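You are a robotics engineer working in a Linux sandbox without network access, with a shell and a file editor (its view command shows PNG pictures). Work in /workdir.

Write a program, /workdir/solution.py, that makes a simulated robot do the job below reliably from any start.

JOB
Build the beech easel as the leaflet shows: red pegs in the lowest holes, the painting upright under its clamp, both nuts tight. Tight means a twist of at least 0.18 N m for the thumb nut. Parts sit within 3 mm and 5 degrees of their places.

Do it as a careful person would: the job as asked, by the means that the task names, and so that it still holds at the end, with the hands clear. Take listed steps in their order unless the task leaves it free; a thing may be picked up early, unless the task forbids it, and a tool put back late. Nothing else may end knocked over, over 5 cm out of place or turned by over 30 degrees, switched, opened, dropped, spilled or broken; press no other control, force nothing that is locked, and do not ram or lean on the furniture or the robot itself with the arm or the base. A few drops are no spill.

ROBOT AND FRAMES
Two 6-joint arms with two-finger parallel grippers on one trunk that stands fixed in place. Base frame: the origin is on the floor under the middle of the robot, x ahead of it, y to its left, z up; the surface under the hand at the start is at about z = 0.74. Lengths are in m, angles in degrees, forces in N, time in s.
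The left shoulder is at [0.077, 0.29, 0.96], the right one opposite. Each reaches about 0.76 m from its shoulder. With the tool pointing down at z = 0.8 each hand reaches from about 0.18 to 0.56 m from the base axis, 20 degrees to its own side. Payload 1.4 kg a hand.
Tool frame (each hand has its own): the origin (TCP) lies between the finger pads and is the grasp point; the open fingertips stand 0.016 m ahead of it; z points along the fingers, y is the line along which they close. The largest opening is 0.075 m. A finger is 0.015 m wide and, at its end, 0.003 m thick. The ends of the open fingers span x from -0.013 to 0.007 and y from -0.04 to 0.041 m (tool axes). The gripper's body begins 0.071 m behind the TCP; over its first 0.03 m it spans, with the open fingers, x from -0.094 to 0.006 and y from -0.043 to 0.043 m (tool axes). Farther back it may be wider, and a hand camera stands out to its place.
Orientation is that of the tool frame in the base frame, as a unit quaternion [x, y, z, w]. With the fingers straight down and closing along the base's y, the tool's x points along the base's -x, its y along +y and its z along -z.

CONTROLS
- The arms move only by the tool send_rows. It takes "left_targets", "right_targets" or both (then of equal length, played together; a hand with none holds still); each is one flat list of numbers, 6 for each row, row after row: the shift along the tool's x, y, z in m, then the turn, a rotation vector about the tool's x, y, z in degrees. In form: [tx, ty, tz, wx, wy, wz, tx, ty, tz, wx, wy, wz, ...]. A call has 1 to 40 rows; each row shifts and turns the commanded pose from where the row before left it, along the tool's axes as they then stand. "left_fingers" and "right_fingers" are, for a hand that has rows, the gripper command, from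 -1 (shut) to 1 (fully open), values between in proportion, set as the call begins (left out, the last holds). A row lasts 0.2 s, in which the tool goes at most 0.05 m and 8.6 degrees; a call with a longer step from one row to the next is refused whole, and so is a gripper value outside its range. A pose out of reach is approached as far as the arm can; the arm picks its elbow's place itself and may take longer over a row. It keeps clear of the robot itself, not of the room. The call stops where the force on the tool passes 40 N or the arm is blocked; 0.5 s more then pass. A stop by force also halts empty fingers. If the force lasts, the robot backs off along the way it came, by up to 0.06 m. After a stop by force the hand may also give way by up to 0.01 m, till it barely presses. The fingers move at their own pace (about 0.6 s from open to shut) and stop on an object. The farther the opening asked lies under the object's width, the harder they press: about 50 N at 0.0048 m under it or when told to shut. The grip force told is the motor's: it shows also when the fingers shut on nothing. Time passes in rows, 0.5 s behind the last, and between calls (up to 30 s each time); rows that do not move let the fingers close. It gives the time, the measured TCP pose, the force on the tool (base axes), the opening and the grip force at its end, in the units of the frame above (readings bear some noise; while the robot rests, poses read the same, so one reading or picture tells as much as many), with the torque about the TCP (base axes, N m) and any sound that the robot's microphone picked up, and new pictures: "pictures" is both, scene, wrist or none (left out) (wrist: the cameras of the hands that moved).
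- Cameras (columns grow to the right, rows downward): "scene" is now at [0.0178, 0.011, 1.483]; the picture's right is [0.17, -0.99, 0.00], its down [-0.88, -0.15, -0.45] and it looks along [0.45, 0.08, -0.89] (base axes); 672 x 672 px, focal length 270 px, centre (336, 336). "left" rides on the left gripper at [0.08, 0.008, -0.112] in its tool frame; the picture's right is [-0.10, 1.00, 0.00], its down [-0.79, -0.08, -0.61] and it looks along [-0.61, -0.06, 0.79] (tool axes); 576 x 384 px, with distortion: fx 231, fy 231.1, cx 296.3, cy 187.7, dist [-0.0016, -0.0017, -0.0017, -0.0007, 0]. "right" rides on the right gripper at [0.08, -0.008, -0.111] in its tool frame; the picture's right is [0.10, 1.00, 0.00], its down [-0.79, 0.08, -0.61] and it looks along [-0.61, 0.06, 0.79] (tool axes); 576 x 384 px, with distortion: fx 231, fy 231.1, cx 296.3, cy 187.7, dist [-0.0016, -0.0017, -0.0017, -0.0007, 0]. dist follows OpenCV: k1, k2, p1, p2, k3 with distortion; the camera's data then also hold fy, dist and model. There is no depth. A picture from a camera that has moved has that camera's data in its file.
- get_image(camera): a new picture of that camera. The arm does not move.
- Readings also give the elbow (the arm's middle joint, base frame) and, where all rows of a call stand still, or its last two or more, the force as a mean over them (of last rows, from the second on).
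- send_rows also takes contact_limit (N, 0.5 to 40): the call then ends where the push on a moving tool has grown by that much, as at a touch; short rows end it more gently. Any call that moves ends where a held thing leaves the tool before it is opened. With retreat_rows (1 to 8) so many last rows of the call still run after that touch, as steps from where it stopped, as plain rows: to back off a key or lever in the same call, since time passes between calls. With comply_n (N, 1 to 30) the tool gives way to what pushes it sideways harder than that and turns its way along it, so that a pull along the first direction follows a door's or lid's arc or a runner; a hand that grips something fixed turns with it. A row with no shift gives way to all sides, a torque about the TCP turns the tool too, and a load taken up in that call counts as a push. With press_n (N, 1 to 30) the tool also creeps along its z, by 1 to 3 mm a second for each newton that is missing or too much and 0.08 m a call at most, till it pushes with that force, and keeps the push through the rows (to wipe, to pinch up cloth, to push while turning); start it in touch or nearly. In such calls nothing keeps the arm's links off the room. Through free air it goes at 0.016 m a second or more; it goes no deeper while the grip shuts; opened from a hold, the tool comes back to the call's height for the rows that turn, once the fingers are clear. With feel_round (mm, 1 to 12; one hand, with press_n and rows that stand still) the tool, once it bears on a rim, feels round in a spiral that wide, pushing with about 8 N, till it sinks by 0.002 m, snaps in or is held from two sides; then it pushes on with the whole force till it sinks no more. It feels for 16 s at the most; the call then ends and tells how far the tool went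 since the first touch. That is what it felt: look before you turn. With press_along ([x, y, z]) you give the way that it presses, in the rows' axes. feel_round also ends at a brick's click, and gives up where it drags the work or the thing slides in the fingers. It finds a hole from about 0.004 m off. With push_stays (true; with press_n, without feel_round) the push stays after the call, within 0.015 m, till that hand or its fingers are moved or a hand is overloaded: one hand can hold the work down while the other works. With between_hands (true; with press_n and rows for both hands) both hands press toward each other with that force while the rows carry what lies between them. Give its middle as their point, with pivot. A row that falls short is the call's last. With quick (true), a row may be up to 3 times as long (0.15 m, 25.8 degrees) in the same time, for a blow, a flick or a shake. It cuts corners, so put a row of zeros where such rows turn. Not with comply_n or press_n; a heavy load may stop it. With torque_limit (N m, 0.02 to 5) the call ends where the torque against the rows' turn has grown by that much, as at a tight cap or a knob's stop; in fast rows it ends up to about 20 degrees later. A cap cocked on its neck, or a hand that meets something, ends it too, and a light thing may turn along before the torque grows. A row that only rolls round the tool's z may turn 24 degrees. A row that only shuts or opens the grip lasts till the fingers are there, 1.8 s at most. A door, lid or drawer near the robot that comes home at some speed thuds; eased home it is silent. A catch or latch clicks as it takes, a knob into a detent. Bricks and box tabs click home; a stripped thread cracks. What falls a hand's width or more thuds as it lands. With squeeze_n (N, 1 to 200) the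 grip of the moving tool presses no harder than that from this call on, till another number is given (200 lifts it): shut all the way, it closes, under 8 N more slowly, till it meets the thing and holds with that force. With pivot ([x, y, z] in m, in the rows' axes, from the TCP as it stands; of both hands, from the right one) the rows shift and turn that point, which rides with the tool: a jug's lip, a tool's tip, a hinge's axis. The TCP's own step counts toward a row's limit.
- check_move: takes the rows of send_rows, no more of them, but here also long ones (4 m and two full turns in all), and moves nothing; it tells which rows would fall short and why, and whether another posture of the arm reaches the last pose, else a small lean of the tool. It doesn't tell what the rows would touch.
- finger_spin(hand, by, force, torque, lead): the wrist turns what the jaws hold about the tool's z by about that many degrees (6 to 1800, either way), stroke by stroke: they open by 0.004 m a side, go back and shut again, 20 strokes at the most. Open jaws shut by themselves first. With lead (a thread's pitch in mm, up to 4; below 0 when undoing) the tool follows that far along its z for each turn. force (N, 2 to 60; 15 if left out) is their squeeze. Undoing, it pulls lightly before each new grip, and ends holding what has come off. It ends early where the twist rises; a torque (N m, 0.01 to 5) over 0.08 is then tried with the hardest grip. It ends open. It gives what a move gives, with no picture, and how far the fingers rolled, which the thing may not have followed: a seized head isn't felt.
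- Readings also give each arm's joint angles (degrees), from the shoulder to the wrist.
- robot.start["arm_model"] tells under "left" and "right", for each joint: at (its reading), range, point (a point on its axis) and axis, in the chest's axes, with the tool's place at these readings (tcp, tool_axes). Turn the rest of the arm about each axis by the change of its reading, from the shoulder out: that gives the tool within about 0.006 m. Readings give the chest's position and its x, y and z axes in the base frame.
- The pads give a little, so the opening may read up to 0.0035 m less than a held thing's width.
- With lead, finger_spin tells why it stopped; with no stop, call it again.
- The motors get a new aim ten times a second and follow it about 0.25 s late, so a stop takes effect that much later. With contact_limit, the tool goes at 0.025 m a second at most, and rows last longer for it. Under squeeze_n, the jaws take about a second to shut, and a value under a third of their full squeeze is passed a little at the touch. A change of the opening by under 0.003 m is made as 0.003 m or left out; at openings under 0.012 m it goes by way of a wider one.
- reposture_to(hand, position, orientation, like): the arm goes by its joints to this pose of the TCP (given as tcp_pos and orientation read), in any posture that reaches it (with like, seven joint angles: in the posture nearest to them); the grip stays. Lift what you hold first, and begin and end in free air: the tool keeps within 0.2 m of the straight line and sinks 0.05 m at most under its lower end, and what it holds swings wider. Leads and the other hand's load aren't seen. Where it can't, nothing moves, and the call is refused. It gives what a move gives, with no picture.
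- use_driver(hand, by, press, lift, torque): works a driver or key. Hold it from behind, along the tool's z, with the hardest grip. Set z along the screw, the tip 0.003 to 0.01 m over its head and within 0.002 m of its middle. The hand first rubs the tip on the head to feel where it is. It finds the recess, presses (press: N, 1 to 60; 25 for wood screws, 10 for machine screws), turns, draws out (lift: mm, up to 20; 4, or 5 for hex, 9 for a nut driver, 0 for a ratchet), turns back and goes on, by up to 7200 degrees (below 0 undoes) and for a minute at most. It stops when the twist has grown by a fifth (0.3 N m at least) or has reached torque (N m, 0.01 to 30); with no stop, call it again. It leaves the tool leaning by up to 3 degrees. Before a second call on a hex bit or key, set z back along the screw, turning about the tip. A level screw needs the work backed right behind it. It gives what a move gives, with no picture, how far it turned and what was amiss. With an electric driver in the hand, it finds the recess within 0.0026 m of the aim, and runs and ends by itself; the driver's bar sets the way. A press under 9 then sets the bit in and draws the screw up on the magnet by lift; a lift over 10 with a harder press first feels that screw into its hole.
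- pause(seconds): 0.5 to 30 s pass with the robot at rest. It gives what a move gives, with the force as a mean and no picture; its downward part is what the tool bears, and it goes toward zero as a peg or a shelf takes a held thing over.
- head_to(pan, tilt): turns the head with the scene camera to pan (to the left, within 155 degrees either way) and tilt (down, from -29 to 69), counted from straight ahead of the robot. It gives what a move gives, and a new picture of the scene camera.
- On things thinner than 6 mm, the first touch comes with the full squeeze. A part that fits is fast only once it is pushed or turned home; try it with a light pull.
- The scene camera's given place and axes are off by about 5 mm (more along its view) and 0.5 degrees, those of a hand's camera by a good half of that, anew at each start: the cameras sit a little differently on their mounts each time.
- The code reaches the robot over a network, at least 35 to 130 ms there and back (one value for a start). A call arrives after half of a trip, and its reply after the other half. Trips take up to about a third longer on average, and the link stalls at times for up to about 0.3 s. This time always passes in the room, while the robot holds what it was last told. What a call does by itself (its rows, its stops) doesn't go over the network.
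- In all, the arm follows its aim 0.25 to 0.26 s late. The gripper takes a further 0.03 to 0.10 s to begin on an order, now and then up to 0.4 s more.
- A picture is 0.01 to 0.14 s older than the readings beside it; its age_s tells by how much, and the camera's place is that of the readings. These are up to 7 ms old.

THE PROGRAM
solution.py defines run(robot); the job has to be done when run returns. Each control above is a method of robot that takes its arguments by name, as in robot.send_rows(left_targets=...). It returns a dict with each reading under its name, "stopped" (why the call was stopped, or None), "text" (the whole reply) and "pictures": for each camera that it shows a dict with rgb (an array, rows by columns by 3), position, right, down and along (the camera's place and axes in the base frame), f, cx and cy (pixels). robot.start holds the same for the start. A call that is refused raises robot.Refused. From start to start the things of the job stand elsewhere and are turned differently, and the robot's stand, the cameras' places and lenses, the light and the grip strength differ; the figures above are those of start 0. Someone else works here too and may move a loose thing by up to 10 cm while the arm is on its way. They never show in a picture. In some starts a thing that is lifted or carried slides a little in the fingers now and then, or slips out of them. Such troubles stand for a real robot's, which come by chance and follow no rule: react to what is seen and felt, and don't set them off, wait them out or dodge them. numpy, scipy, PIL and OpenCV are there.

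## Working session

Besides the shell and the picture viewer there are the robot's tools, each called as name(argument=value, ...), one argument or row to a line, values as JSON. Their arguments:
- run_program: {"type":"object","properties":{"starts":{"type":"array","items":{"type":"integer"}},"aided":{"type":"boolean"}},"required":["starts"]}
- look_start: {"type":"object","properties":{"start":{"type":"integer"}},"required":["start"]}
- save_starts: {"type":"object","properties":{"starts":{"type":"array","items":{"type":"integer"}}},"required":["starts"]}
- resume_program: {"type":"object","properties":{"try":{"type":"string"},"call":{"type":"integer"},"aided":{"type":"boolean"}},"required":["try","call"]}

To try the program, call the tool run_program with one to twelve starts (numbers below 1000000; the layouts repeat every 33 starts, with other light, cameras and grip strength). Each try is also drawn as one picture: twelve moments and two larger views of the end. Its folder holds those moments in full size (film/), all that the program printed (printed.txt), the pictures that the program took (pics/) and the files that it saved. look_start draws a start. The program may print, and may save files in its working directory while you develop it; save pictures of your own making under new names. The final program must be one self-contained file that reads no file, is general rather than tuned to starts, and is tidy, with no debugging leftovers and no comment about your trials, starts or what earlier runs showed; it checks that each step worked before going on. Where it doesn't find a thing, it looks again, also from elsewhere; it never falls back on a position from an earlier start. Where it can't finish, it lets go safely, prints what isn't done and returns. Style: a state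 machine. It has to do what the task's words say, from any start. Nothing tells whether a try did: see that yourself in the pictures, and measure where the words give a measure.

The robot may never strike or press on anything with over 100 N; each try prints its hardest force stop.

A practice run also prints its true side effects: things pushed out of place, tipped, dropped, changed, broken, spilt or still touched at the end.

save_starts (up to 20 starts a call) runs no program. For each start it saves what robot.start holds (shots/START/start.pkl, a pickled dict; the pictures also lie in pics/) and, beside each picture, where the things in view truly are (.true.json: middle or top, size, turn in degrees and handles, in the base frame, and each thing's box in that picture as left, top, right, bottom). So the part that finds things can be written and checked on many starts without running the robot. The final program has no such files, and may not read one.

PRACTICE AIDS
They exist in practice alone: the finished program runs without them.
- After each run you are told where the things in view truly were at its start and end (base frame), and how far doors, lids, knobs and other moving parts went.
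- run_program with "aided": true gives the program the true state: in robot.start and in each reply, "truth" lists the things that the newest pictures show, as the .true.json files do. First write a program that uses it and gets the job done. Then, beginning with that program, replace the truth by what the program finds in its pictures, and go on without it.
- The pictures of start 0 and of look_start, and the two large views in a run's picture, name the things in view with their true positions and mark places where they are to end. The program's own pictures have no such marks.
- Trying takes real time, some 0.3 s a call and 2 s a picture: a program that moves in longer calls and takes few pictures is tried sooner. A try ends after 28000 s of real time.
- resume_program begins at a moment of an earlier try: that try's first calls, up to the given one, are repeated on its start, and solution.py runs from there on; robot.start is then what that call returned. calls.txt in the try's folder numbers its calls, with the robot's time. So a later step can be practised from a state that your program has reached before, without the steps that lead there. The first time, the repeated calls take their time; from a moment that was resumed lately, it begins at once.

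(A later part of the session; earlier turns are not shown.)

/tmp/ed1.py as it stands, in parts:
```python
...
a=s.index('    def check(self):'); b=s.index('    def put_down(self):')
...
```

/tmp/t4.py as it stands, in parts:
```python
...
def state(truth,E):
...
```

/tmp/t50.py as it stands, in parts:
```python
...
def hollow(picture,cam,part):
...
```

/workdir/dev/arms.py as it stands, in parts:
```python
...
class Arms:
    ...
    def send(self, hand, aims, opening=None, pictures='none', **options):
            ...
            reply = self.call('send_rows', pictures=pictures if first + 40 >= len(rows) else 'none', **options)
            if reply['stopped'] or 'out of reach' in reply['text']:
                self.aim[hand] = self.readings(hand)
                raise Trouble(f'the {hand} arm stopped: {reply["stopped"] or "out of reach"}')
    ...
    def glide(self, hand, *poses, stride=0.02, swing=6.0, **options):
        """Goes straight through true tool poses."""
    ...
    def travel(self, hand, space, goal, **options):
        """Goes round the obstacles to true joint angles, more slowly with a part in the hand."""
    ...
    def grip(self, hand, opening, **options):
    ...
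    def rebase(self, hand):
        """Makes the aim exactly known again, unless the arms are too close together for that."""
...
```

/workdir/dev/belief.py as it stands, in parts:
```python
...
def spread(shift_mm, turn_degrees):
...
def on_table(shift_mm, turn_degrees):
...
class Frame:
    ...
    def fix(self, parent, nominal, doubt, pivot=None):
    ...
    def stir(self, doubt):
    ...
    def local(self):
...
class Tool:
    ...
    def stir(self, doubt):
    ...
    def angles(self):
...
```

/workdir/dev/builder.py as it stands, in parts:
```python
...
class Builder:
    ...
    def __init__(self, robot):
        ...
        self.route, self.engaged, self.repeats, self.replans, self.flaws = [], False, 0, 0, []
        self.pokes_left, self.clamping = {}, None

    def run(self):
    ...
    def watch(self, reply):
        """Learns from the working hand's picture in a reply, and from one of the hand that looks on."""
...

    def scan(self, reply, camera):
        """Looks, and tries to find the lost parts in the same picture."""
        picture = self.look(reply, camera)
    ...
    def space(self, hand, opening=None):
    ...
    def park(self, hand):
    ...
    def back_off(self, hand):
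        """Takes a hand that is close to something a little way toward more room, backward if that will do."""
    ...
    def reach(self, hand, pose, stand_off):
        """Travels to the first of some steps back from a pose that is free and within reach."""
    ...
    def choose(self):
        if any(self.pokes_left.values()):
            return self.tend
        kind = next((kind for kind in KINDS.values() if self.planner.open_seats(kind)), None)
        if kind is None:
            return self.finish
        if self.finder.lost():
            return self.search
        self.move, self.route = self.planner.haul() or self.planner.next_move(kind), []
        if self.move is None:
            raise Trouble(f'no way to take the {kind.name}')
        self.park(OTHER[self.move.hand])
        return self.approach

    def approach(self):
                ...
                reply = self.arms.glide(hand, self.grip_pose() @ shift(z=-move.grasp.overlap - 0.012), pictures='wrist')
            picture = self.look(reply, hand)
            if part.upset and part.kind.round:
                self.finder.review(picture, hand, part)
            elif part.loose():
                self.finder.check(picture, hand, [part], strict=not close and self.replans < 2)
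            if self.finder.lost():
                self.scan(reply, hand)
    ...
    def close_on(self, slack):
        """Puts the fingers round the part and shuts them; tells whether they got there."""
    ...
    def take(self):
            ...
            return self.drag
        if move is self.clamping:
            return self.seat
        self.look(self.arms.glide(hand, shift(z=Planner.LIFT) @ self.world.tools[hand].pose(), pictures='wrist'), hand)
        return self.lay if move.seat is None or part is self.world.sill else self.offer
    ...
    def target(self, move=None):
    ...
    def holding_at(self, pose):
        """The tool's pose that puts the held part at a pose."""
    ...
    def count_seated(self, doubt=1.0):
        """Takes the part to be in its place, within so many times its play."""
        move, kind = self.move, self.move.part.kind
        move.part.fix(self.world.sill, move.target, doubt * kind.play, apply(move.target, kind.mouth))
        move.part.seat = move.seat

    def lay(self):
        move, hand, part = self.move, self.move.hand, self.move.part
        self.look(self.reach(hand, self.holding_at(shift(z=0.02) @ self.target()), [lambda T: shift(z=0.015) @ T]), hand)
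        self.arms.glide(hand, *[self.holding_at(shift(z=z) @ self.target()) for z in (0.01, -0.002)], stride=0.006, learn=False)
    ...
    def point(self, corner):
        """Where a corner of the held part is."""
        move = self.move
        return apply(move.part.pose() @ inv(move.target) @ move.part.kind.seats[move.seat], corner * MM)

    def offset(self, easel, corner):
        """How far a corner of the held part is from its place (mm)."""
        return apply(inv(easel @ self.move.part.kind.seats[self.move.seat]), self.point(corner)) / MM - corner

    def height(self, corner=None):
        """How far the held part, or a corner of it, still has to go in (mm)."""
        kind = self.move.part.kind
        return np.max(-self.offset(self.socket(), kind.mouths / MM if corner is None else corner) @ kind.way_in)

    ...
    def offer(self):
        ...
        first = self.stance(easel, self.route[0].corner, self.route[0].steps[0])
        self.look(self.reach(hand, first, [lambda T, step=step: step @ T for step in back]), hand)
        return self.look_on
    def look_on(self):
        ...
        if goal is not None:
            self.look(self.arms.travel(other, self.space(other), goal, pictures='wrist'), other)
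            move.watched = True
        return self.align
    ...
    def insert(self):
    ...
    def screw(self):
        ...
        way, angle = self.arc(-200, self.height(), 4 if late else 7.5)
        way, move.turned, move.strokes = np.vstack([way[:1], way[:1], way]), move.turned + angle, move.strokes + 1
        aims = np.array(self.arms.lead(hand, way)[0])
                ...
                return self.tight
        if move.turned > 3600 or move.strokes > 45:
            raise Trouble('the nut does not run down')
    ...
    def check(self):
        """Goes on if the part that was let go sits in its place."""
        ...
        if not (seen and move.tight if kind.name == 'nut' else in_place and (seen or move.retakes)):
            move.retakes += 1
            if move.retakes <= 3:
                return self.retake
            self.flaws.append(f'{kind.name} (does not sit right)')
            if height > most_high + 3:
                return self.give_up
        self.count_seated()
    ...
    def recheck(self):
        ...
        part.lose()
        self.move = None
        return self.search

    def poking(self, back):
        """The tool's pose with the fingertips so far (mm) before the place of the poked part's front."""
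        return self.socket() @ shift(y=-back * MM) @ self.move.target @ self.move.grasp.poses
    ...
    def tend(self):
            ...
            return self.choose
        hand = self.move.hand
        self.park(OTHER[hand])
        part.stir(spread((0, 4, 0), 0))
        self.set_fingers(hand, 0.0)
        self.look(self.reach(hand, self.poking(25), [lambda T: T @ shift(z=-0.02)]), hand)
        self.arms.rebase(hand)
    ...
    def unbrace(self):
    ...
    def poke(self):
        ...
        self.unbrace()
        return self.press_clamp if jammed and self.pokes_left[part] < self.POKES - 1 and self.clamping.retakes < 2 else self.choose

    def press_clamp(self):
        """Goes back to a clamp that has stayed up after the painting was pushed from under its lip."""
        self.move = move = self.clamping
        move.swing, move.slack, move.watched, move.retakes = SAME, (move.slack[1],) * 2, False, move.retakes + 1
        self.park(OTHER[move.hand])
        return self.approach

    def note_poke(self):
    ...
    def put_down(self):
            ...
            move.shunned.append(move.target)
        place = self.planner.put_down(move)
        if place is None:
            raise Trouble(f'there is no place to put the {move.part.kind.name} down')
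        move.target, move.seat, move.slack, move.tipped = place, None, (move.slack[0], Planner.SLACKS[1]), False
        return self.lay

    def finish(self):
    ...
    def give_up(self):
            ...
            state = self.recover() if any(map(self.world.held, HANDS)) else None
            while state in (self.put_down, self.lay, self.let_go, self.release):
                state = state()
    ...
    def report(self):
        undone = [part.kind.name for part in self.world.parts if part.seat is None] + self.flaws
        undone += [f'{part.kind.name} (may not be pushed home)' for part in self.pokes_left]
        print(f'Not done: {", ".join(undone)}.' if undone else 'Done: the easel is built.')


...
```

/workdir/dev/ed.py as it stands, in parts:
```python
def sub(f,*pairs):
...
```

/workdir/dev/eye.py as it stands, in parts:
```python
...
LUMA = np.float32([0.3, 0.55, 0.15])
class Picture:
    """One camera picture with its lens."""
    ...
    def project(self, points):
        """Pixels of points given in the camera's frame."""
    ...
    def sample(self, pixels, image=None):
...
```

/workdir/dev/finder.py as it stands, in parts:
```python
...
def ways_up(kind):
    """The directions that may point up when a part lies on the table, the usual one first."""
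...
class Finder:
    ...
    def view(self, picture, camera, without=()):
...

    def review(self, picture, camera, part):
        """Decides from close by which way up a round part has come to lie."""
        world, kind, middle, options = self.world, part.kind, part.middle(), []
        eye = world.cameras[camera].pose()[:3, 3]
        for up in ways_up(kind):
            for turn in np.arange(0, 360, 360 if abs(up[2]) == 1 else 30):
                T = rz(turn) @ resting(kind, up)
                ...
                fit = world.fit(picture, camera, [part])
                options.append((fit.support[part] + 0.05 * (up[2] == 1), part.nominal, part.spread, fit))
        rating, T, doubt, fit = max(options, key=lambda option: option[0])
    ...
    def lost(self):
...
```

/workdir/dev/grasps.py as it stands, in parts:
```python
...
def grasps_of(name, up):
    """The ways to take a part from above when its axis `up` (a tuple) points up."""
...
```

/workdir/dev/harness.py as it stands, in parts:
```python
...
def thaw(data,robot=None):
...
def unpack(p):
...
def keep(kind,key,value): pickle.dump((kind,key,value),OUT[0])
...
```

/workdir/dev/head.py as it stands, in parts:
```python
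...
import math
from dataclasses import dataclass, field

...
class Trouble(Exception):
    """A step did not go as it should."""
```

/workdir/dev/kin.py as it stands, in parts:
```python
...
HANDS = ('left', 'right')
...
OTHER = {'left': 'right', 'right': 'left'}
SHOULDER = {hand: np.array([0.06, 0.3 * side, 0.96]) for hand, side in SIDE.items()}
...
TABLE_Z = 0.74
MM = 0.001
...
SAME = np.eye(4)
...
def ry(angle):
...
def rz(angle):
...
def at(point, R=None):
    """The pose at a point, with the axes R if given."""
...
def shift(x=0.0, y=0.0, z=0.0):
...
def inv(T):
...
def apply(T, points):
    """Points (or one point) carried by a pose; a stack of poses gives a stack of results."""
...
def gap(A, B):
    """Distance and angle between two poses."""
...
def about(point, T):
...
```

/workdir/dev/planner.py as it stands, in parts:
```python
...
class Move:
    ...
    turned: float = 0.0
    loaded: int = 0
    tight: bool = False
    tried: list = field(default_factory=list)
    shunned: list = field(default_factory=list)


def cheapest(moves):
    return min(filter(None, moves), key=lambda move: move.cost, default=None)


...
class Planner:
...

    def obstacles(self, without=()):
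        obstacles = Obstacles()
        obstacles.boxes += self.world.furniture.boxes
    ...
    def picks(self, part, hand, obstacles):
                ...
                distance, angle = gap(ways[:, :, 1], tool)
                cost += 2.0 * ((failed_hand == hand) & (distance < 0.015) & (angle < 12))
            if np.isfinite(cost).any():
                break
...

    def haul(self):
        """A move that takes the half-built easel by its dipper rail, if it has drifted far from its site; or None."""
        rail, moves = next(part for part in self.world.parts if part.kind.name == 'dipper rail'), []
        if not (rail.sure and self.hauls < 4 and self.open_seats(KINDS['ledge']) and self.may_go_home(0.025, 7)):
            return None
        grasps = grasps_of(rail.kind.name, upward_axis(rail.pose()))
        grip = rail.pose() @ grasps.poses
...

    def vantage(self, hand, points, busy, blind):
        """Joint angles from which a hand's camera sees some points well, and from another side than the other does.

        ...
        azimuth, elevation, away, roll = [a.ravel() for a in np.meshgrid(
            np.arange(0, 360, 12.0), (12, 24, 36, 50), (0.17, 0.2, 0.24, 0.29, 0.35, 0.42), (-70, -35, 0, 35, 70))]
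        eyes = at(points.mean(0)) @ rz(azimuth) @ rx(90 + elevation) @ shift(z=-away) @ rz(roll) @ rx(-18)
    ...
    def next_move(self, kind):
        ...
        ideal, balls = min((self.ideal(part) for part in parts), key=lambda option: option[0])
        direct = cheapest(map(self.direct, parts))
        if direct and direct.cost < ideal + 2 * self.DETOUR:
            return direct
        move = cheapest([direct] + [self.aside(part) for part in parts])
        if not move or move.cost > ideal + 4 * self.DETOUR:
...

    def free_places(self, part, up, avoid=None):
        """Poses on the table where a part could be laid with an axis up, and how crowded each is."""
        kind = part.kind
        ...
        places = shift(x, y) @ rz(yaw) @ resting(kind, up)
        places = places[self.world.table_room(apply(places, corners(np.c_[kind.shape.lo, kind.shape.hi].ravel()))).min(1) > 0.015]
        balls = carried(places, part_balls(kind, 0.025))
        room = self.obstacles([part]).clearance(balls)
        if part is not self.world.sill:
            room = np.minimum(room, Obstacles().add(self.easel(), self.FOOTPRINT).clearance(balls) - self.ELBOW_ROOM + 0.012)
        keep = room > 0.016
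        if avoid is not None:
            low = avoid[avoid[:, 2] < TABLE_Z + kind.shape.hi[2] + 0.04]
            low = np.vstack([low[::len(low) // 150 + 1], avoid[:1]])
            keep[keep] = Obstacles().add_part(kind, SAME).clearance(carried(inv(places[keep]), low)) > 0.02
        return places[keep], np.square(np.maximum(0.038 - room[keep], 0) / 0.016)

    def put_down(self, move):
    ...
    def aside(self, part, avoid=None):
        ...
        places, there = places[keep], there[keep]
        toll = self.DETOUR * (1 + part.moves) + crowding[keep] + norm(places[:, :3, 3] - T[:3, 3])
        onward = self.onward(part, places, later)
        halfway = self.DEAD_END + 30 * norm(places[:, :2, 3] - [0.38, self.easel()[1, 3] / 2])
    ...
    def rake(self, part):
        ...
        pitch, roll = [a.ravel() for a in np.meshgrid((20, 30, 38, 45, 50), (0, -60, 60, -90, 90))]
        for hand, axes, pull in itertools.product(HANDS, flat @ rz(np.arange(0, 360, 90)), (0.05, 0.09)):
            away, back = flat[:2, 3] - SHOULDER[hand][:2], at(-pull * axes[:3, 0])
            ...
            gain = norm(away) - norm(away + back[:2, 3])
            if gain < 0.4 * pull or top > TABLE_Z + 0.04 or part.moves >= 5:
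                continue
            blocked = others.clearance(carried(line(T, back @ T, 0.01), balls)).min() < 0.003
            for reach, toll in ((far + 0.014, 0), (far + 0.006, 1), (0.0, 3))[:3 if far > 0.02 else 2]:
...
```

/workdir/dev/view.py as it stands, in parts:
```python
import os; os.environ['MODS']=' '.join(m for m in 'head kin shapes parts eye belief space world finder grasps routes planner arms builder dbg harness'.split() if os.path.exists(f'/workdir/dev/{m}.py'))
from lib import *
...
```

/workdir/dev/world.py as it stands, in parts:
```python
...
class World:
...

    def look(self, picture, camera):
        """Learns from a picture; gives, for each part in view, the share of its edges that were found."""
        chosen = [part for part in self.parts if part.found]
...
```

View /tmp/a.png

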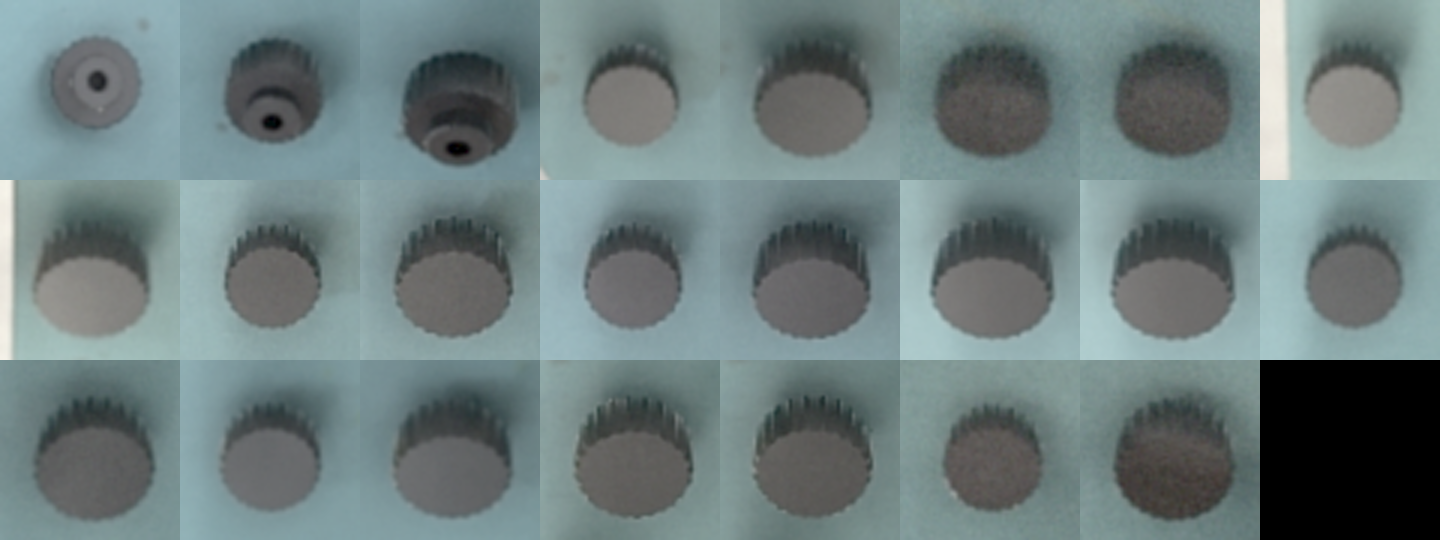

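```bash
cd /workdir/dev; cat ed.py; cat > /tmp/e60.py <<'E'
import sys; sys.path.insert(0,'/workdir/dev')
from ed import sub
sub('finder.py','''    def review(self, picture, camera, part):
        """Decides from close by which way up a round part has come to lie."""
        world, kind, middle, options = self.world, part.kind, part.middle(), []
        eye = world.cameras[camera].pose()[:3, 3]
        for up in ways_up(kind):
''','''    def hollow(self, picture, camera, part):
        """Whether a nut shows the dark spot of its thread on top."""
        across, into = np.arange(-6, 7) * MM, inv(self.world.cameras[camera].pose())
        spots = part.middle() + np.stack(np.broadcast_arrays(across[:, None], across, part.kind.shape.middle[2]), -1).reshape(-1, 1, 3)
        hole, hub = [picture.sample(picture.project(apply(into, spots + apply(rz(np.arange(0, 360, 30)), radius * MM * X)))) @ LUMA
                     + 0.2 * picture.dark for radius in (1.2, 5.0)]
        return part.kind.name == 'nut' and (hole.mean(1) / np.percentile(hub, 20, axis=1)).min() < 0.5

    def review(self, picture, camera, part):
        """Decides from close by which way up a round part has come to lie."""
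        world, kind, middle, options = self.world, part.kind, part.middle(), []
        eye, ruled_out = world.cameras[camera].pose()[:3, 3], 1 if self.hollow(picture, camera, part) else -1
        for up in [up for up in ways_up(kind) if up[2] != ruled_out]:
''','0.05 * (up[2] == 1)','0.05 * (abs(up[2]) == 1)')
sub('world.py','''    def look(self, picture, camera):
''','''    def regain(self, picture, camera, part):
        """Searches for a long part that has slid far along itself or swung round in the fingers; tells whether it was found."""
        belief, T, ratings = self.belief, part.local(), []
        before = part.nominal, part.pivot, belief.mean, belief.covariance
        along = np.eye(3)[(part.kind.shape.hi - part.kind.shape.lo).argmax()]
        poses = [T] + list(T @ at(np.outer(np.r_[-80:0:20, 20:81:20], along) * MM))
        for pose in poses + list(ry(np.r_[-80:0:20, 20:81:20]) @ T) * (part.parent is not None):
            part.fix(part.parent, pose, 1.5 * part.play(), np.zeros(3) if part.parent else apply(pose, part.kind.shape.middle))
            fit = self.fit(picture, camera, [part])
            belief.mean = fit.mean
            ratings.append((fit.seen[part] * (1.5 * fit.support[part] - 0.5), fit.support[part], fit.seen[part], part.local(), part.pivot))
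            part.nominal, part.pivot, belief.mean, belief.covariance = before
        rating, support, _, pose, pivot = max(ratings, key=lambda rated: rated[0])
        found = support > 0.6 and rating > ratings[0][0] + 0.2 * ratings[0][2] + 4 and (np.array(gap(pose, T)) > (0.012, 12)).any()
        if found:
            part.fix(part.parent, pose, 0.5 * part.play(), pivot)
        return found

    def look(self, picture, camera):
''')
E
python3 /tmp/e60.py
cat > /tmp/t51.py <<'E'
import sys; sys.path.insert(0,'/workdir/dev')
from view import *
import view,re,copy,time
rng=np.random.default_rng(0)
for r in sys.argv[1:]:
    L=RUN(r)['looks']; gaps={}
    for n,cam,st,pic,_ in L:
        b=thaw(st); w=b.world; m=b.move
        if not m or cam=='scene' or m.part.kind.shape.radius<0.05: continue
        name=b.state if isinstance(b.state,str) else b.state.__name__
        held=w.held(m.hand) is m.part
        if held:
            g=gap(inv(m.part.local()),m.grasp.poses); k=m.part.kind.name; gaps[k]=np.maximum(gaps.get(k,0),[g[0]*1000,g[1]])
        if not (held and name in ('offer','look_on','lay') or name=='approach' and m.part.kind.name=='painting' and m.part.loose()): continue
        if m.part.kind.name not in ('painting','upright') and rng.random()<0.6: continue
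        P=Picture(unpack(pic)); w.look(P,cam); T=m.part.local(); s0=w.support.get(m.part,-1); t=time.time(); fp=w.regain(P,cam,m.part); t=time.time()-t
        out=[]
        for D in ([ry(57)@T,ry(-50)@T] if held else [])+([T@shift(x=0.065),T@shift(x=-0.05)] if m.part.kind.name=='painting' else []):
            b=thaw(st); w=b.world; p=b.move.part; p.fix(p.parent,D,p.spread,p.pivot if held else apply(D,p.kind.shape.middle)); w.look(P,cam); s=w.support.get(p,-1); ok=w.regain(P,cam,p); g=gap(p.local(),T)
            out.append('%.2f %s %.0f/%.0f'%(s,'Y' if ok else 'n',g[0]*1000,g[1]))
        print(r[-2:],n,name,m.part.kind.name,'own' if cam==m.hand else 'oth','%.2f'%s0,'FP' if fp else '-','%.1fs'%t,' | '.join(out),flush=True)
    print(r,{k:v.round() for k,v in gaps.items()}); view._R.clear()
E
cd /workdir; (timeout 280 python3 /tmp/t51.py 050_start58 050_start62 > /tmp/o1.txt 2>&1 &  timeout 280 python3 /tmp/t51.py 050_start64 050_start67 > /tmp/o2.txt 2>&1; wait); cat /tmp/o1.txt /tmp/o2.txt
```

```text
def sub(f,*pairs):
    s=open(f).read()
    for a,b in zip(pairs[::2],pairs[1::2]):
        assert s.count(a)==1,(f,s.count(a),a)
        s=s.replace(a,b)
    open(f,'w').write(s)
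58 13 lay dipper rail own 0.72 - 1.9s 0.20 Y 0/0 | 0.72 n 0/0
58 98 offer foot own 0.84 - 1.9s 0.26 Y 0/1 | 0.65 n 5/1
58 100 look_on foot oth 0.66 - 1.1s 0.02 Y 0/0 | 0.02 Y 0/0
58 139 lay foot own 0.90 - 1.5s 0.20 Y 0/0 | 0.41 Y 0/0
58 153 offer foot own 0.85 - 1.6s 0.00 Y 0/0 | 0.34 Y 0/0
58 210 offer dipper rail own 0.76 - 1.9s 0.40 n 16/53 | 0.33 Y 0/0
58 212 look_on dipper rail oth 0.50 - 1.0s 0.02 n 44/57 | 0.05 n 39/50
58 288 lay upright own 0.81 - 2.2s 0.30 Y 1/0 | 0.29 Y 1/0
58 302 offer upright own 0.40 - 1.5s 0.21 n 57/57 | 0.18 n 50/50
58 304 look_on upright oth 0.58 - 1.3s 0.07 n 57/57 | 0.03 n 50/50
58 353 lay upright own 0.87 - 1.8s 0.21 Y 0/0 | 0.87 n 0/0
58 368 offer upright own 0.67 - 1.5s 0.16 Y 0/1 | 0.68 n 0/1
58 370 look_on upright oth 0.41 - 1.3s 0.03 n 64/57 | 0.06 n 57/50
58 503 offer ledge own 0.66 - 1.4s 0.03 Y 0/0 | 0.29 n 77/50
58 550 approach painting own 0.93 - 0.5s 0.94 n 9/0 | 0.91 Y 4/1
58 551 approach painting own 0.82 - 0.6s 0.54 n 21/1 | 0.74 Y 4/0
58 556 lay painting own 0.66 - 1.1s 0.21 Y 2/0 | 0.45 Y 1/0 | 0.12 Y 5/1 | 0.65 n 50/0
58 564 approach painting own 0.94 - 0.3s 0.32 Y 0/0 | 0.85 Y 0/0
58 565 approach painting own 0.73 - 0.5s 0.32 Y 0/0 | 0.58 Y 0/0
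58 571 offer painting own 0.91 - 1.1s 0.21 Y 0/0 | 0.03 Y 1/0 | 0.15 Y 17/3 | 0.52 Y 11/2
58 573 look_on painting oth 0.45 - 1.0s 0.13 n 97/57 | 0.17 n 86/50 | 0.35 n 60/2 | 0.33 n 50/1
58 603 offer clamp own 0.84 - 2.0s 0.05 Y 0/0 | 0.02 Y 0/0
58 653 offer head rail own 0.77 - 1.2s 0.14 Y 0/0 | 0.12 Y 0/0
050_start58 {'dipper rail': array([1., 1.]), 'ledge': array([3., 1.]), 'sill': array([2., 1.]), 'foot': array([2., 1.]), 'upright': array([2., 1.]), 'painting': array([2., 1.]), 'clamp': array([2., 0.]), 'head rail': array([3., 1.])}
62 86 offer foot own 0.84 - 1.5s 0.00 Y 0/0 | 0.79 n 3/2
62 87 look_on foot oth 0.75 - 1.1s 0.02 Y 0/0 | 0.01 Y 0/0
62 128 lay foot own 0.88 - 1.8s 0.12 Y 0/0 | 0.47 Y 0/0
62 144 look_on foot oth 0.68 - 1.6s 0.07 Y 0/0 | 0.02 Y 0/0
62 187 offer dipper rail own 0.70 - 1.9s 0.01 Y 0/0 | 0.16 Y 0/0
62 189 look_on dipper rail oth 0.56 - 1.2s 0.01 n 43/57 | 0.07 n 38/50
62 252 lay upright own 0.93 - 1.9s 0.17 Y 0/0 | 0.35 Y 0/0
62 268 offer upright own 0.59 - 1.7s 0.22 Y 0/1 | 0.29 Y 0/1
62 270 look_on upright oth 0.55 - 1.5s 0.05 n 56/57 | 0.05 n 50/50
62 307 look_on upright oth 0.48 - 1.1s 0.09 n 56/57 | 0.09 n 50/50
62 341 lay upright own 0.94 - 1.8s 0.23 Y 0/0 | 0.93 n 0/0
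64 15 lay foot own 0.88 - 1.5s 0.24 Y 0/0 | 0.87 n 2/1
64 85 look_on foot oth 0.72 - 1.0s 0.04 Y 0/0 | 0.03 Y 0/0
64 132 offer foot own 0.71 - 1.9s 0.23 Y 0/0 | 0.22 Y 0/0
64 134 look_on foot oth 0.55 - 1.3s 0.03 n 22/57 | 0.01 n 19/50
64 175 lay dipper rail own 0.82 - 1.9s 0.07 Y 0/0 | 0.22 Y 0/0
64 190 look_on dipper rail oth 0.54 - 1.1s 0.02 n 43/57 | 0.09 n 38/50
64 266 lay upright own 0.95 - 1.6s 0.20 Y 0/0 | 0.44 Y 0/0
64 282 offer upright own 0.49 - 1.6s 0.22 n 59/57 | 0.21 n 52/50
64 284 look_on upright oth 0.40 - 1.4s 0.04 n 59/57 | 0.03 n 52/50
64 330 lay upright own 0.93 - 1.6s 0.22 Y 0/0 | 0.94 n 0/0
64 344 offer upright own 0.65 - 1.4s 0.17 Y 1/1 | 0.31 Y 1/1
64 346 look_on upright oth 0.65 - 1.4s 0.03 Y 0/0 | 0.06 Y 0/0
64 464 offer ledge own 0.61 - 1.6s 0.05 Y 0/0 | 0.30 Y 8/5
64 517 approach painting own 0.86 - 0.3s 0.31 Y 1/0 | 0.77 Y 1/0
64 518 approach painting own 0.82 - 0.4s 0.33 n 64/0 | 0.72 Y 1/0
64 523 lay painting own 0.69 - 1.0s 0.21 Y 3/1 | 0.47 Y 1/0 | 0.15 Y 10/2 | 0.66 n 52/1
64 531 approach painting own 0.83 - 0.3s 0.38 Y 1/0 | 0.82 Y 1/0
64 532 approach painting own 0.86 - 0.7s 0.38 Y 1/0 | 0.63 Y 1/0
64 539 offer painting own 0.91 - 1.1s 0.23 Y 0/0 | 0.01 Y 2/0 | 0.12 Y 15/3 | 0.54 Y 10/2
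64 541 look_on painting oth 0.48 - 1.3s 0.12 n 98/57 | 0.12 n 87/50 | 0.30 n 61/3 | 0.26 n 48/2
64 569 offer clamp own 0.84 - 2.2s 0.04 Y 0/0 | 0.84 n 0/0
64 622 lay head rail own 0.91 - 1.2s 0.42 n 16/173 | 0.93 n 0/1
64 639 look_on head rail oth 0.39 - 0.8s 0.06 n 22/57 | 0.15 n 20/50
050_start64 {'foot': array([3., 1.]), 'ledge': array([2., 1.]), 'sill': array([1., 1.]), 'dipper rail': array([2., 1.]), 'upright': array([3., 3.]), 'painting': array([2., 1.]), 'clamp': array([2., 1.]), 'head rail': array([3., 2.])}
67 81 look_on foot oth 0.64 - 1.4s 0.01 n 20/57 | 0.05 Y 0/1
67 121 lay foot own 0.84 - 1.7s 0.22 Y 0/0 | 0.82 n 0/0
67 135 offer foot own 0.83 - 1.6s 0.28 Y 1/0 | 0.55 n 19/43
67 177 lay dipper rail own 0.79 - 2.1s 0.49 Y 1/0 | 0.54 n 3/11
67 190 offer dipper rail own 0.56 - 2.9s 0.05 n 37/57 | 0.14 n 33/50
67 192 look_on dipper rail oth 0.46 - 1.1s 0.07 n 37/57 | 0.05 n 33/50
67 272 look_on dipper rail oth 0.77 - 0.9s 0.13 Y 1/1 | 0.03 Y 1/1
67 301 look_on dipper rail oth 0.62 - 1.1s 0.10 Y 1/0 | 0.04 Y 1/1
67 365 lay clamp own 0.83 - 2.3s 0.00 Y 0/0 | 0.82 n 0/0
67 437 look_on dipper rail oth 0.57 - 1.3s 0.02 n 43/57 | 0.06 n 38/50
67 467 look_on dipper rail oth 0.74 - 1.0s 0.01 Y 1/1 | 0.10 Y 1/1
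67 530 lay upright own 0.91 - 1.7s 0.23 Y 0/0 | 0.35 Y 0/0
```

```bash
cd /workdir/dev; cat head.py; cat > /tmp/e61.py <<'E'
import sys; sys.path.insert(0,'/workdir/dev')
from ed import sub
sub('head.py','from dataclasses import dataclass, field','from dataclasses import dataclass, field, replace')
sub('world.py','''        found = support > 0.6 and rating > ratings[0][0] + 0.2 * ratings[0][2] + 4 and (np.array(gap(pose, T)) > (0.012, 12)).any()
''','''        better = rating > ratings[0][0] + 0.2 * ratings[0][2] + 4 and support > min(0.6, max(0.42, ratings[0][1] + 0.2))
        found = better and (np.array(gap(pose, T)) > (0.012, 12)).any()
''')
sub('arms.py',"""            if reply['stopped'] or 'out of reach' in reply['text']:
""","""            if reply['stopped'] or 'out of reach' in reply['text'] and np.abs(rows).max() > 1e-6:
""")
sub('planner.py',
'''    loaded: int = 0
''','''    loaded: int = 0
    cramped: int = 0
''',
'''                cost += 2.0 * ((failed_hand == hand) & (distance < 0.015) & (angle < 12))
''','''                cost += (failed_hand == hand) * (1.0 * (distance < 0.08) + 2.0 * ((distance < 0.015) & (angle < 12)))
''',
'''    def haul(self):
        """A move that takes the half-built easel by its dipper rail, if it has drifted far from its site; or None."""
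        rail, moves = next(part for part in self.world.parts if part.kind.name == 'dipper rail'), []
        if not (rail.sure and self.hauls < 4 and self.open_seats(KINDS['ledge']) and self.may_go_home(0.025, 7)):
            return None
''','''    def haul(self, urgent=False):
        """A move that takes the easel by its dipper rail, if it has drifted far from its site; or None."""
        rail, moves = next(part for part in self.world.parts if part.kind.name == 'dipper rail'), []
        unsteady = self.open_seats(KINDS['clamp']) and not self.open_seats(KINDS['painting'])
        if unsteady or not (rail.sure and self.hauls < 6 + 3 * urgent and self.may_go_home(*((0.009, 3.5) if urgent else (0.025, 7)))):
            return None
''',
'''    def vantage(self, hand, points, busy, blind):
''','''    def vantage(self, hand, points, busy, blind, elevations=(12, 24, 36, 50)):
''','(12, 24, 36, 50), (0.17','elevations, (0.17',
'''        direct = cheapest(map(self.direct, parts))
        if direct and direct.cost < ideal + 2 * self.DETOUR:
            return direct
''','''        direct, hauled = cheapest(map(self.direct, parts)), self.haul(True) if ideal > 12 else None
        if hauled or direct and direct.cost < ideal + 2 * self.DETOUR or ideal == np.inf and not any(map(Part.overturned, parts)):
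            return hauled or direct
''',
'''    def free_places(self, part, up, avoid=None):
''','''    def anew(self, move):
        """The same move for a part that is already in its seat, with the best grasp for where the easel now stands."""
        part, kind, up, moves = move.part, move.part.kind, upward_axis(move.part.kind.rest), []
        for hand in HANDS:
            fittings, cost = self.fits(kind, up, move.seat, hand, self.obstacles([part]))
            if np.isfinite(cost).any():
                k = cost.argmin()
                moves.append(replace(move, cost=cost[k], hand=hand, grasp=grasps_of(kind.name, up)[fittings.grasp[k]],
                                     slack=(0, fittings.slack[k]), target=kind.seats[move.seat] @ kind.spins[fittings.spin[k]]))
        best = cheapest(moves) or move
        part.fix(part.parent, part.local() @ inv(move.target) @ best.target, part.play())
        return replace(best, slack=(best.slack[1],) * 2, swing=SAME, watched=False, misses=0)

    def free_places(self, part, up, avoid=None):
''',
'''        places = places[self.world.table_room(apply(places, corners(np.c_[kind.shape.lo, kind.shape.hi].ravel()))).min(1) > 0.015]
        balls = carried(places, part_balls(kind, 0.025))
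''','''        edge = self.edge_room(kind, places)
        places, edge = places[edge > 0.002], edge[edge > 0.002]
        balls = carried(places, part_balls(kind, 0.025))
''',
'''        keep = room > 0.016
        if avoid is not None:
            low = avoid[avoid[:, 2] < TABLE_Z + kind.shape.hi[2] + 0.04]
            low = np.vstack([low[::len(low) // 150 + 1], avoid[:1]])
            keep[keep] = Obstacles().add_part(kind, SAME).clearance(carried(inv(places[keep]), low)) > 0.02
        return places[keep], np.square(np.maximum(0.038 - room[keep], 0) / 0.016)
''','''        keep = room > 0.009
        if avoid is not None and keep.any():
            low = avoid[avoid[:, 2] - avoid[:, 3] < balls[0, :, 2].max() + 0.02]
            low = low[np.argsort(-low[:, 3])]
            low = np.vstack([low[np.unique(np.round(low[:, :3] / 0.012), axis=0, return_index=True)[1]], avoid[:1]])
            keep[keep] = Obstacles().add_part(kind, SAME).clearance(carried(inv(places[keep]), low)) > 0.018
        short = np.maximum([(0.038 - room) / 0.016, (0.016 - room) / 0.0025, (0.015 - edge) / 0.005], 0)
        return places[keep], np.square(short).sum(0)[keep]

    def edge_room(self, kind, poses):
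        """How far within the table's edges a part lies at some poses."""
        return self.world.table_room(apply(poses, corners(np.c_[kind.shape.lo, kind.shape.hi].ravel()))).min(-1)
''',
'''        toll = self.DETOUR * (1 + part.moves) + crowding[keep] + norm(places[:, :3, 3] - T[:3, 3])
''','''        distance, angle = gap(places, T)
        toll = self.DETOUR * (1 + part.moves) + crowding[keep] + distance + self.DEAD_END * ((distance < 0.015) & (angle < 15))
''',
'''            if gain < 0.4 * pull or top > TABLE_Z + 0.04 or part.moves >= 5:
                continue
''','''            risky = self.edge_room(part.kind, back @ T) < min(0.008, self.edge_room(part.kind, T)) or (back @ flat)[0, 3] < 0.23
            if gain < 0.4 * pull or risky or top > TABLE_Z + 0.04 or part.moves >= 5:
                continue
''',
'flat @ rz(np.arange(0, 360, 90)), (0.05, 0.09))','flat @ rz(np.arange(0, 360, 45 if part.kind.round else 90)), (0.03, 0.05, 0.09))')
sub('builder.py',
'''        self.pokes_left, self.clamping = {}, None
''','''        self.pokes_left, self.clamping, self.pending, self.impasses = {}, None, None, 0
''',
'''    def scan(self, reply, camera):
''','''    def mind(self, reply, camera):
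        """Looks, and searches for the part that is being moved if it does not show well where it should be."""
        picture, move, part = self.look(reply, camera), self.move, self.move.part
        held = part is self.world.held(move.hand)
        doubtful = part.kind.name == 'painting' or held and part.kind.shape.radius > 0.05 and self.world.support.get(part, 0) < 0.6
        if part.found and doubtful and self.world.regain(picture, camera, part) and held:
            if (np.array(gap(inv(part.local()), move.grasp.poses)) > (0.025, 20)).any():
                raise Trouble(f'the {part.kind.name} has shifted in the fingers')
        return picture

    def verify(self, picture, camera, part, strict):
        """Decides from a close picture whether a loose part lies as believed."""
        if part.loose() and part.kind.round and (part.upset or not part.overturned() and self.finder.hollow(picture, camera, part)):
            self.finder.review(picture, camera, part)
        elif part.loose():
            self.finder.check(picture, camera, [part], strict)

    def scan(self, reply, camera):
''',
'''        if any(self.pokes_left.values()):
            return self.tend
        kind = next((kind for kind in KINDS.values() if self.planner.open_seats(kind)), None)
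        if kind is None:
            return self.finish
        if self.finder.lost():
            return self.search
        self.move, self.route = self.planner.haul() or self.planner.next_move(kind), []
        if self.move is None:
            raise Trouble(f'no way to take the {kind.name}')
        self.park(OTHER[self.move.hand])
        return self.approach
''','''        """Picks the next piece of work: the easel back to its site, then what is unfinished, then the next part."""
        self.move, self.route, kind, poked = None, [], self.planner.next_kind(), any(self.pokes_left.values())
        if self.finder.lost():
            return self.search
        if not (kind or poked or self.pending):
            return self.finish
        self.move = self.planner.haul(bool(self.pending) and self.pending.part.kind.name == 'nut')
        if self.pending and not self.move:
            self.move = self.pending = self.planner.anew(self.pending)
        if poked and not self.move:
            return self.tend
        self.move = self.move or self.planner.next_move(kind)
        if self.move is None:
            return self.inspect
        print(f'{self.move.hand.capitalize()} hand: {self.move.purpose()}.')
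        self.park(OTHER[self.move.hand])
        return self.approach

    def inspect(self):
        """Looks from close by at the parts that there seems to be no way to take."""
        kind, self.impasses = self.planner.next_kind(), self.impasses + 1
        for part in self.planner.loose():
            part.moves = min(part.moves, 3)
        if self.impasses % 2 == 0:
            raise Trouble(f'no way to take the {kind.name}')
        for part in self.planner.loose(kind):
            for hand in sorted(HANDS, key=lambda hand: norm(SHOULDER[hand] - part.middle()), reverse=self.impasses % 6 == 5):
                self.park(OTHER[hand])
                other = whole_arm(OTHER[hand], self.world.tools[OTHER[hand]].angles())
                goal = self.planner.vantage(hand, part.middle()[None], other, np.zeros(3), (45, 60, 75))
                if goal is not None:
                    part.stir(2 * part.play())
                    reply = self.arms.travel(hand, self.space(hand), goal, pictures='wrist')
                    self.verify(self.look(reply, hand), hand, part, strict=True)
                    self.scan(reply, hand)
                    part.shy = True
                    break
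        return self.choose
''',
'''            picture = self.look(reply, hand)
            if part.upset and part.kind.round:
                self.finder.review(picture, hand, part)
            elif part.loose():
                self.finder.check(picture, hand, [part], strict=not close and self.replans < 2)
''','''            self.verify(self.mind(reply, hand), hand, part, strict=not close and self.replans < 2)
''',
'''        if move is self.clamping:
            return self.seat
        self.look(self.arms.glide(hand, shift(z=Planner.LIFT)''','''        if move is self.pending:
            self.pending = None
            return self.resume
        self.mind(self.arms.glide(hand, shift(z=Planner.LIFT)''',
'''        self.look(self.reach(hand, self.holding_at(shift(z=0.02) @ self.target())''','''        self.mind(self.reach(hand, self.holding_at(shift(z=0.02) @ self.target())''',
'''        self.look(self.reach(hand, first,''','''        self.mind(self.reach(hand, first,''',
'''            self.look(self.arms.travel(other, self.space(other), goal, pictures='wrist'), other)
''','''            self.mind(self.arms.travel(other, self.space(other), goal, pictures='wrist'), other)
''',
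'''        way, move.turned, move.strokes = np.vstack''','''        move.cramped = move.cramped + 1 if angle < 50 else 0
        if move.cramped > 1 and move.turned > 360 and move.retakes < 4:
            move.cramped, move.retakes = 0, max(move.retakes, 1)
            return self.let_go
        way, move.turned, move.strokes = np.vstack''',
'move.strokes > 45','move.strokes > 70',
'''            move.retakes += 1
            if move.retakes <= 3:
''','''            move.retakes += 1
            if move.turned > 360 and 2 <= move.retakes <= 6:
                self.pending = move
                return self.choose
            if move.retakes <= 3:
''',
'''        move, kind = self.move, self.move.part.kind
        move.swing = SAME
        if not self.close_on(move.slack[1]):
            return self.release
        self.watch(''','''        self.move.swing = SAME
        return self.resume if self.close_on(self.move.slack[1]) else self.release

    def resume(self):
        move, kind = self.move, self.move.part.kind
        self.watch(''',
'''        hand = self.move.hand
        self.park(OTHER[hand])
        part.stir(spread((0, 4, 0), 0))
''','''        hand = self.move.hand
        print(f'{hand.capitalize()} hand: push the {part.kind.name} home.')
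        self.park(OTHER[hand])
        part.stir(spread((0, 4, 0), 0))
''',
'''        return self.press_clamp if jammed and self.pokes_left[part] < self.POKES - 1 and self.clamping.retakes < 2 else self.choose

    def press_clamp(self):
        """Goes back to a clamp that has stayed up after the painting was pushed from under its lip."""
        self.move = move = self.clamping
        move.swing, move.slack, move.watched, move.retakes = SAME, (move.slack[1],) * 2, False, move.retakes + 1
        self.park(OTHER[move.hand])
        return self.approach
''','''        if jammed and self.pokes_left[part] < self.POKES - 1 and self.clamping.retakes < 2:
            self.pending, self.clamping.retakes = self.clamping, self.clamping.retakes + 1
        return self.choose
''',
'''        move = self.move
        if move is None:
            return self.search
        hand, part = move.hand, move.part
        with contextlib.suppress(Trouble):
            self.unbrace()
            self.park(OTHER[hand])
        move.watched = False
        self.arms.rebase(hand)
''','''        move = self.move
        for hand in HANDS:
            self.arms.rebase(hand)
        if move is None:
            return self.search
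        hand, part = move.hand, move.part
        with contextlib.suppress(Trouble):
            self.unbrace()
            self.park(OTHER[hand])
        move.watched, self.pending = False, None if move is self.pending else self.pending
''',
'''        self.move = None
        self.back_off(hand)
''','''        self.move = None
        with contextlib.suppress(Trouble):
            self.back_off(hand)
        self.arms.rebase(hand)
''',
'''        place = self.planner.put_down(move)
''','''        grip = inv(move.part.local())
        swung = gap(grip, move.grasp.poses)[1] > 20
        move.grasp = replace(move.grasp, poses=at(grip[:3, 3], move.grasp.poses[:3, :3]))
        place = self.planner.put_down(move)
''',
'''(move.slack[0], Planner.SLACKS[1]), False
        return self.lay
''','''(move.slack[0], Planner.SLACKS[1]), swung
        return self.shed if swung else self.lay

    def shed(self):
        """Sets down a part that has swung round in the fingers, so that the table turns it back."""
        move, part = self.move, self.move.part
        pose = move.target @ move.grasp.poses
        self.reach(move.hand, shift(z=0.02 - over_table(carried(pose @ part.local(), part_balls(part.kind)))) @ pose, [])
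        self.arms.glide(move.hand, shift(z=0.002) @ pose, stride=0.005, learn=False)
        return self.release
''',
'(self.put_down, self.lay, self.let_go, self.release)','(self.put_down, self.lay, self.shed, self.let_go, self.release)',
'''        undone += [f'{part.kind.name} (may not be pushed home)' for part in self.pokes_left]
''','''        undone += [f'{part.kind.name} (may not be pushed home)' for part in self.pokes_left]
        undone += [f'{self.pending.part.kind.name} (is not fast)'] if self.pending else []
''')
sub('planner.py','''    shunned: list = field(default_factory=list)
''','''    shunned: list = field(default_factory=list)

    def purpose(self):
        verb = 'rake' if self.raked else 'tip' if self.tipped else 'move' if self.seat is None else 'fit'
        return 'haul the easel back' if self.hauled else f'{verb} the {self.part.kind.name}'
''','''    def obstacles(self, without=()):
''','''    def next_kind(self):
        return next(filter(self.open_seats, ORDER), None)

    def obstacles(self, without=()):
''')
E
python3 /tmp/e61.py; cd /workdir; (timeout 280 python3 dev/t_plan.py 101 2 > /tmp/o1.txt 2>&1 &  timeout 280 python3 dev/t_plan.py 82 88 75 > /tmp/o2.txt 2>&1; wait); cat /tmp/o1.txt /tmp/o2.txt
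```

```text
"""Builds the beech easel from the loose parts on the table."""
import contextlib
import functools
import itertools
import math
from dataclasses import dataclass, field

import cv2
import numpy as np
from scipy.interpolate import RegularGridInterpolator
from scipy.ndimage import maximum_filter1d
from scipy.spatial import ConvexHull
from scipy.spatial.transform import Rotation


class Trouble(Exception):
    """A step did not go as it should."""

101 site [ 0.52 -0.24] 40.0 21+26s 27 (foR) (diR) (leR) (clR) (nuR) (cuR) (upR) (siL tw) siR0 foR3 foR4 diR4 upR1 (upL) upR3 peR6 peR7 (leR) leR7 (paL) paR2 clR3 (heL) heR2 nuR5 nuR7 cuR0
2 site [ 0.52 -0.24] 40.0 17+28s 27 (foR) (diR) (leR) (clR) (nuR) (cuR) (upR) (siL tw) siR0 foR3 foR4 diR4 upR1 (upL) upR3 peR6 peR7 (leR) leR7 (paL) paR2 clR3 (heL) heR2 nuR5 nuR7 cuR0
82 site [ 0.45 -0.17] 50.0 32+42s 28 (diR) (leR) (cuR) siR0 (foL) foR2 (foR) foR3 diR2 (upL) upR1 (upL) upR1 (peL) peR6 (peL) peL7 leR6 (paL) paR1 (clR) clR1 (heL) heR1 nuR3 (nuR) nuR5 cuR0
88 site [ 0.45 -0.17] 50.0 28+38s 26 (foR) (leR) siR0 foR2 foR3 (diR) diR2 (upL) upR1 (upL) upR1 (peL) peR6 (peL) peL7 leR6 (paL) paR1 (clR) clR1 (heL) heR1 nuR4 (nuR) nuR5 cuR0
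75 site [ 0.45 -0.17] 50.0 23+29s 25 (foR) (foR) (diR) (nuR) siR0 foR2 foR2 diR3 (upL) upR1 (upL) upR1 (peL) peR6 (peR) peL7 leR7 (paL) paR1 clR1 (heL) heR1 nuR3 nuR5 cuR0
```

```bash
cd /workdir; cat > /tmp/t52.py <<'E'
import sys; sys.path.insert(0,'/workdir/dev')
from t_plan import *
np.set_printoptions(precision=1,suppress=True,linewidth=200)
rng=np.random.default_rng(0)
for s,site in ((82,shift(0.453,-0.172,TABLE_Z)@rz(-40)),(101,shift(0.52,-0.24,TABLE_Z)@rz(-50))):
  for trial in range(6):
    w=setup(s); P=Planner(w); P.site=site
    d=rng.normal(0,0.022,2); D=shift(*d)@about(site[:3,3],rz(rng.normal(0,6)))
    for h in HANDS: w.belief.mean[w.tools[h].steady]=rng.normal(0,1,6)*np.radians([1.2,1.5,2,3,2,2])
    for p in w.parts:
        if p.kind.name!='cup':
            k=P.open_seats(p.kind)[0]
            if p is w.sill: p.fix(None,D@site,on_table(1,1))
            else: p.fix(w.sill,p.kind.seats[k],p.kind.play)
            p.seat=k; p.sure=True
        else: p.lay(shift(0.3,0.2,TABLE_Z),on_table(1,1))
    t=time.time(); m=P.haul(True); out=[]
    for nut in [p for p in w.parts if p.kind.name=='nut']:
        mv=Move(99,nut,'right',grasps_of('nut',(0,0,1))[0],(0.01,0.01),SAME,nut.kind.seats[nut.seat],nut.seat); a=P.anew(mv); out.append('%s %.1f'%(a.hand,a.cost))
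    print(s,d*1000,np.round(gap(site,P.easel()),3),m and (m.hand,round(m.cost,1),m.grasp.poses[:3,3]*1000,m.grasp.poses[:3,2],m.slack[0]),out,'%.1fs'%(time.time()-t))
E
timeout 500 python3 /tmp/t52.py; cat /tmp/t25.py; cat dev/fake.py | head -60
```

```text
82 [ 2.8 -2.9] [0.  3.8] ('right', np.float64(2.2), array([26.6,  0. , 31.8]), array([-0.2,  0. , -1. ]), np.float64(0.009)) ['right 4.1', 'right 6.0'] 0.5s
82 [-16.1 -12. ] [0.  1.9] ('right', np.float64(2.2), array([26.6,  0. , 31.8]), array([-0.2,  0. , -1. ]), np.float64(0.009)) ['right 3.6', 'right 4.5'] 0.2s
82 [-22.2  -4.6] [0. 1.] ('right', np.float64(2.2), array([26.6,  0. , 31.8]), array([-0.2,  0. , -1. ]), np.float64(0.009)) ['right 0.8', 'right 4.1'] 0.2s
82 [-6.9 32.1] [ 0.  11.8] ('right', np.float64(2.2), array([26.6,  0. , 31.8]), array([-0.2,  0. , -1. ]), np.float64(0.009)) ['right 1.8', 'right 5.0'] 0.2s
82 [ -9.6 -25.7] [ 0.  10.4] ('right', np.float64(2.2), array([26.6,  0. , 31.8]), array([-0.2,  0. , -1. ]), np.float64(0.009)) ['right 1.0', 'right 4.8'] 0.2s
82 [-29.  -14.6] [0.  5.6] ('right', np.float64(2.2), array([26.6,  0. , 31.8]), array([-0.2,  0. , -1. ]), np.float64(0.009)) ['right 0.6', 'right 4.1'] 0.2s
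101 [-6.3 34.6] [0.  2.6] ('right', np.float64(2.2), array([26.6,  0. , 31.8]), array([-0.2,  0. , -1. ]), np.float64(0.009)) ['right 4.7', 'right 6.7'] 0.1s
101 [-28.2 -15.7] [0.  3.7] ('right', np.float64(2.2), array([26.6,  0. , 31.8]), array([-0.2,  0. , -1. ]), np.float64(0.009)) ['right 3.9', 'right 5.8'] 0.2s
101 [17.3 18.6] [0.  0.5] ('right', np.float64(2.2), array([26.6,  0. , 31.8]), array([-0.2,  0. , -1. ]), np.float64(0.009)) ['right 5.0', 'right 8.0'] 0.1s
101 [22.9 30.8] [0.  6.9] ('right', np.float64(2.3), array([26.6,  0. , 31.8]), array([-0.2,  0. , -1. ]), np.float64(0.009)) ['right 5.5', 'right 9.2'] 0.1s
101 [-6.4  1.8] [0.  5.1] ('right', np.float64(2.2), array([26.6,  0. , 31.8]), array([-0.2,  0. , -1. ]), np.float64(0.009)) ['right 4.6', 'right 6.6'] 0.1s
101 [-1.1  1.9] [0.  8.9] ('right', np.float64(2.2), array([26.6,  0. , 31.8]), array([-0.2,  0. , -1. ]), np.float64(0.009)) ['right 4.7', 'right 6.4'] 0.2s
import sys; sys.path.insert(0,'/workdir/dev')
from fake import *
r,call,state,steps=sys.argv[1:5]
b=thaw(RUN(r)['marks'][(int(call),state)]); b.planner.hauls=0
b.clamping=getattr(b,"clamping",None)
if len(sys.argv)>5: exec(sys.argv[5])
drive(b,r,int(steps))
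"""A kinematic stand-in for the robot: only for catching Python errors in new states."""
from view import *
class Fake:
    class Refused(Exception): pass
    def __init__(s,b,r):
        s.b=b; s.n=0; L=RUN(r); s.pic={l[1]:unpack(l[3]) for l in L['looks'][:40]}; s.last=dict([l[3] for l in L['log'] if 'left_wrist_force' in l[3]][-1]); s.last['truth']=None
        for p in s.pic.values(): p['rgb']=p['rgb']*0+128
        s.q={h:b.world.tools[h].readings.copy() for h in HANDS}; s.open=dict(b.world.opening)
    def __getattr__(s,name):
        def f(**kw):
            s.n+=1; r=dict(s.last,stopped=None,text='',pictures=s.pic)
            for h in HANDS:
                if h+'_targets' in kw: s.q[h]=s.b.arms.aim[h]-Arms.SAG
                if h+'_fingers' in kw:
                    m=s.b.move; s.open[h]=max((kw[h+'_fingers']+1)*0.0375,m.grasp.width if m and m.hand==h else 0)
                T=fk(h,s.q[h]); r[h+'_tcp_pos']=T[:3,3]; r[h+'_orientation']=Rotation.from_matrix(T[:3,:3]).as_quat(); r[h+'_joint angles']=np.insert(s.q[h],2,0); r[h+'_opening']=s.open[h]
            return r
        return f
def drive(b,r,steps):
    b.arms.robot=Fake(b,r); b.__class__=Dev; globals()['KEEP']=False
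    import view; Dev.look.__globals__['KEEP']=False
    b.finder.check=lambda *a,**k:None
    for _ in range(steps):
        print('#%d'%b.arms.robot.n,b.state.__name__); b.step()
        if b.state is None: break
```

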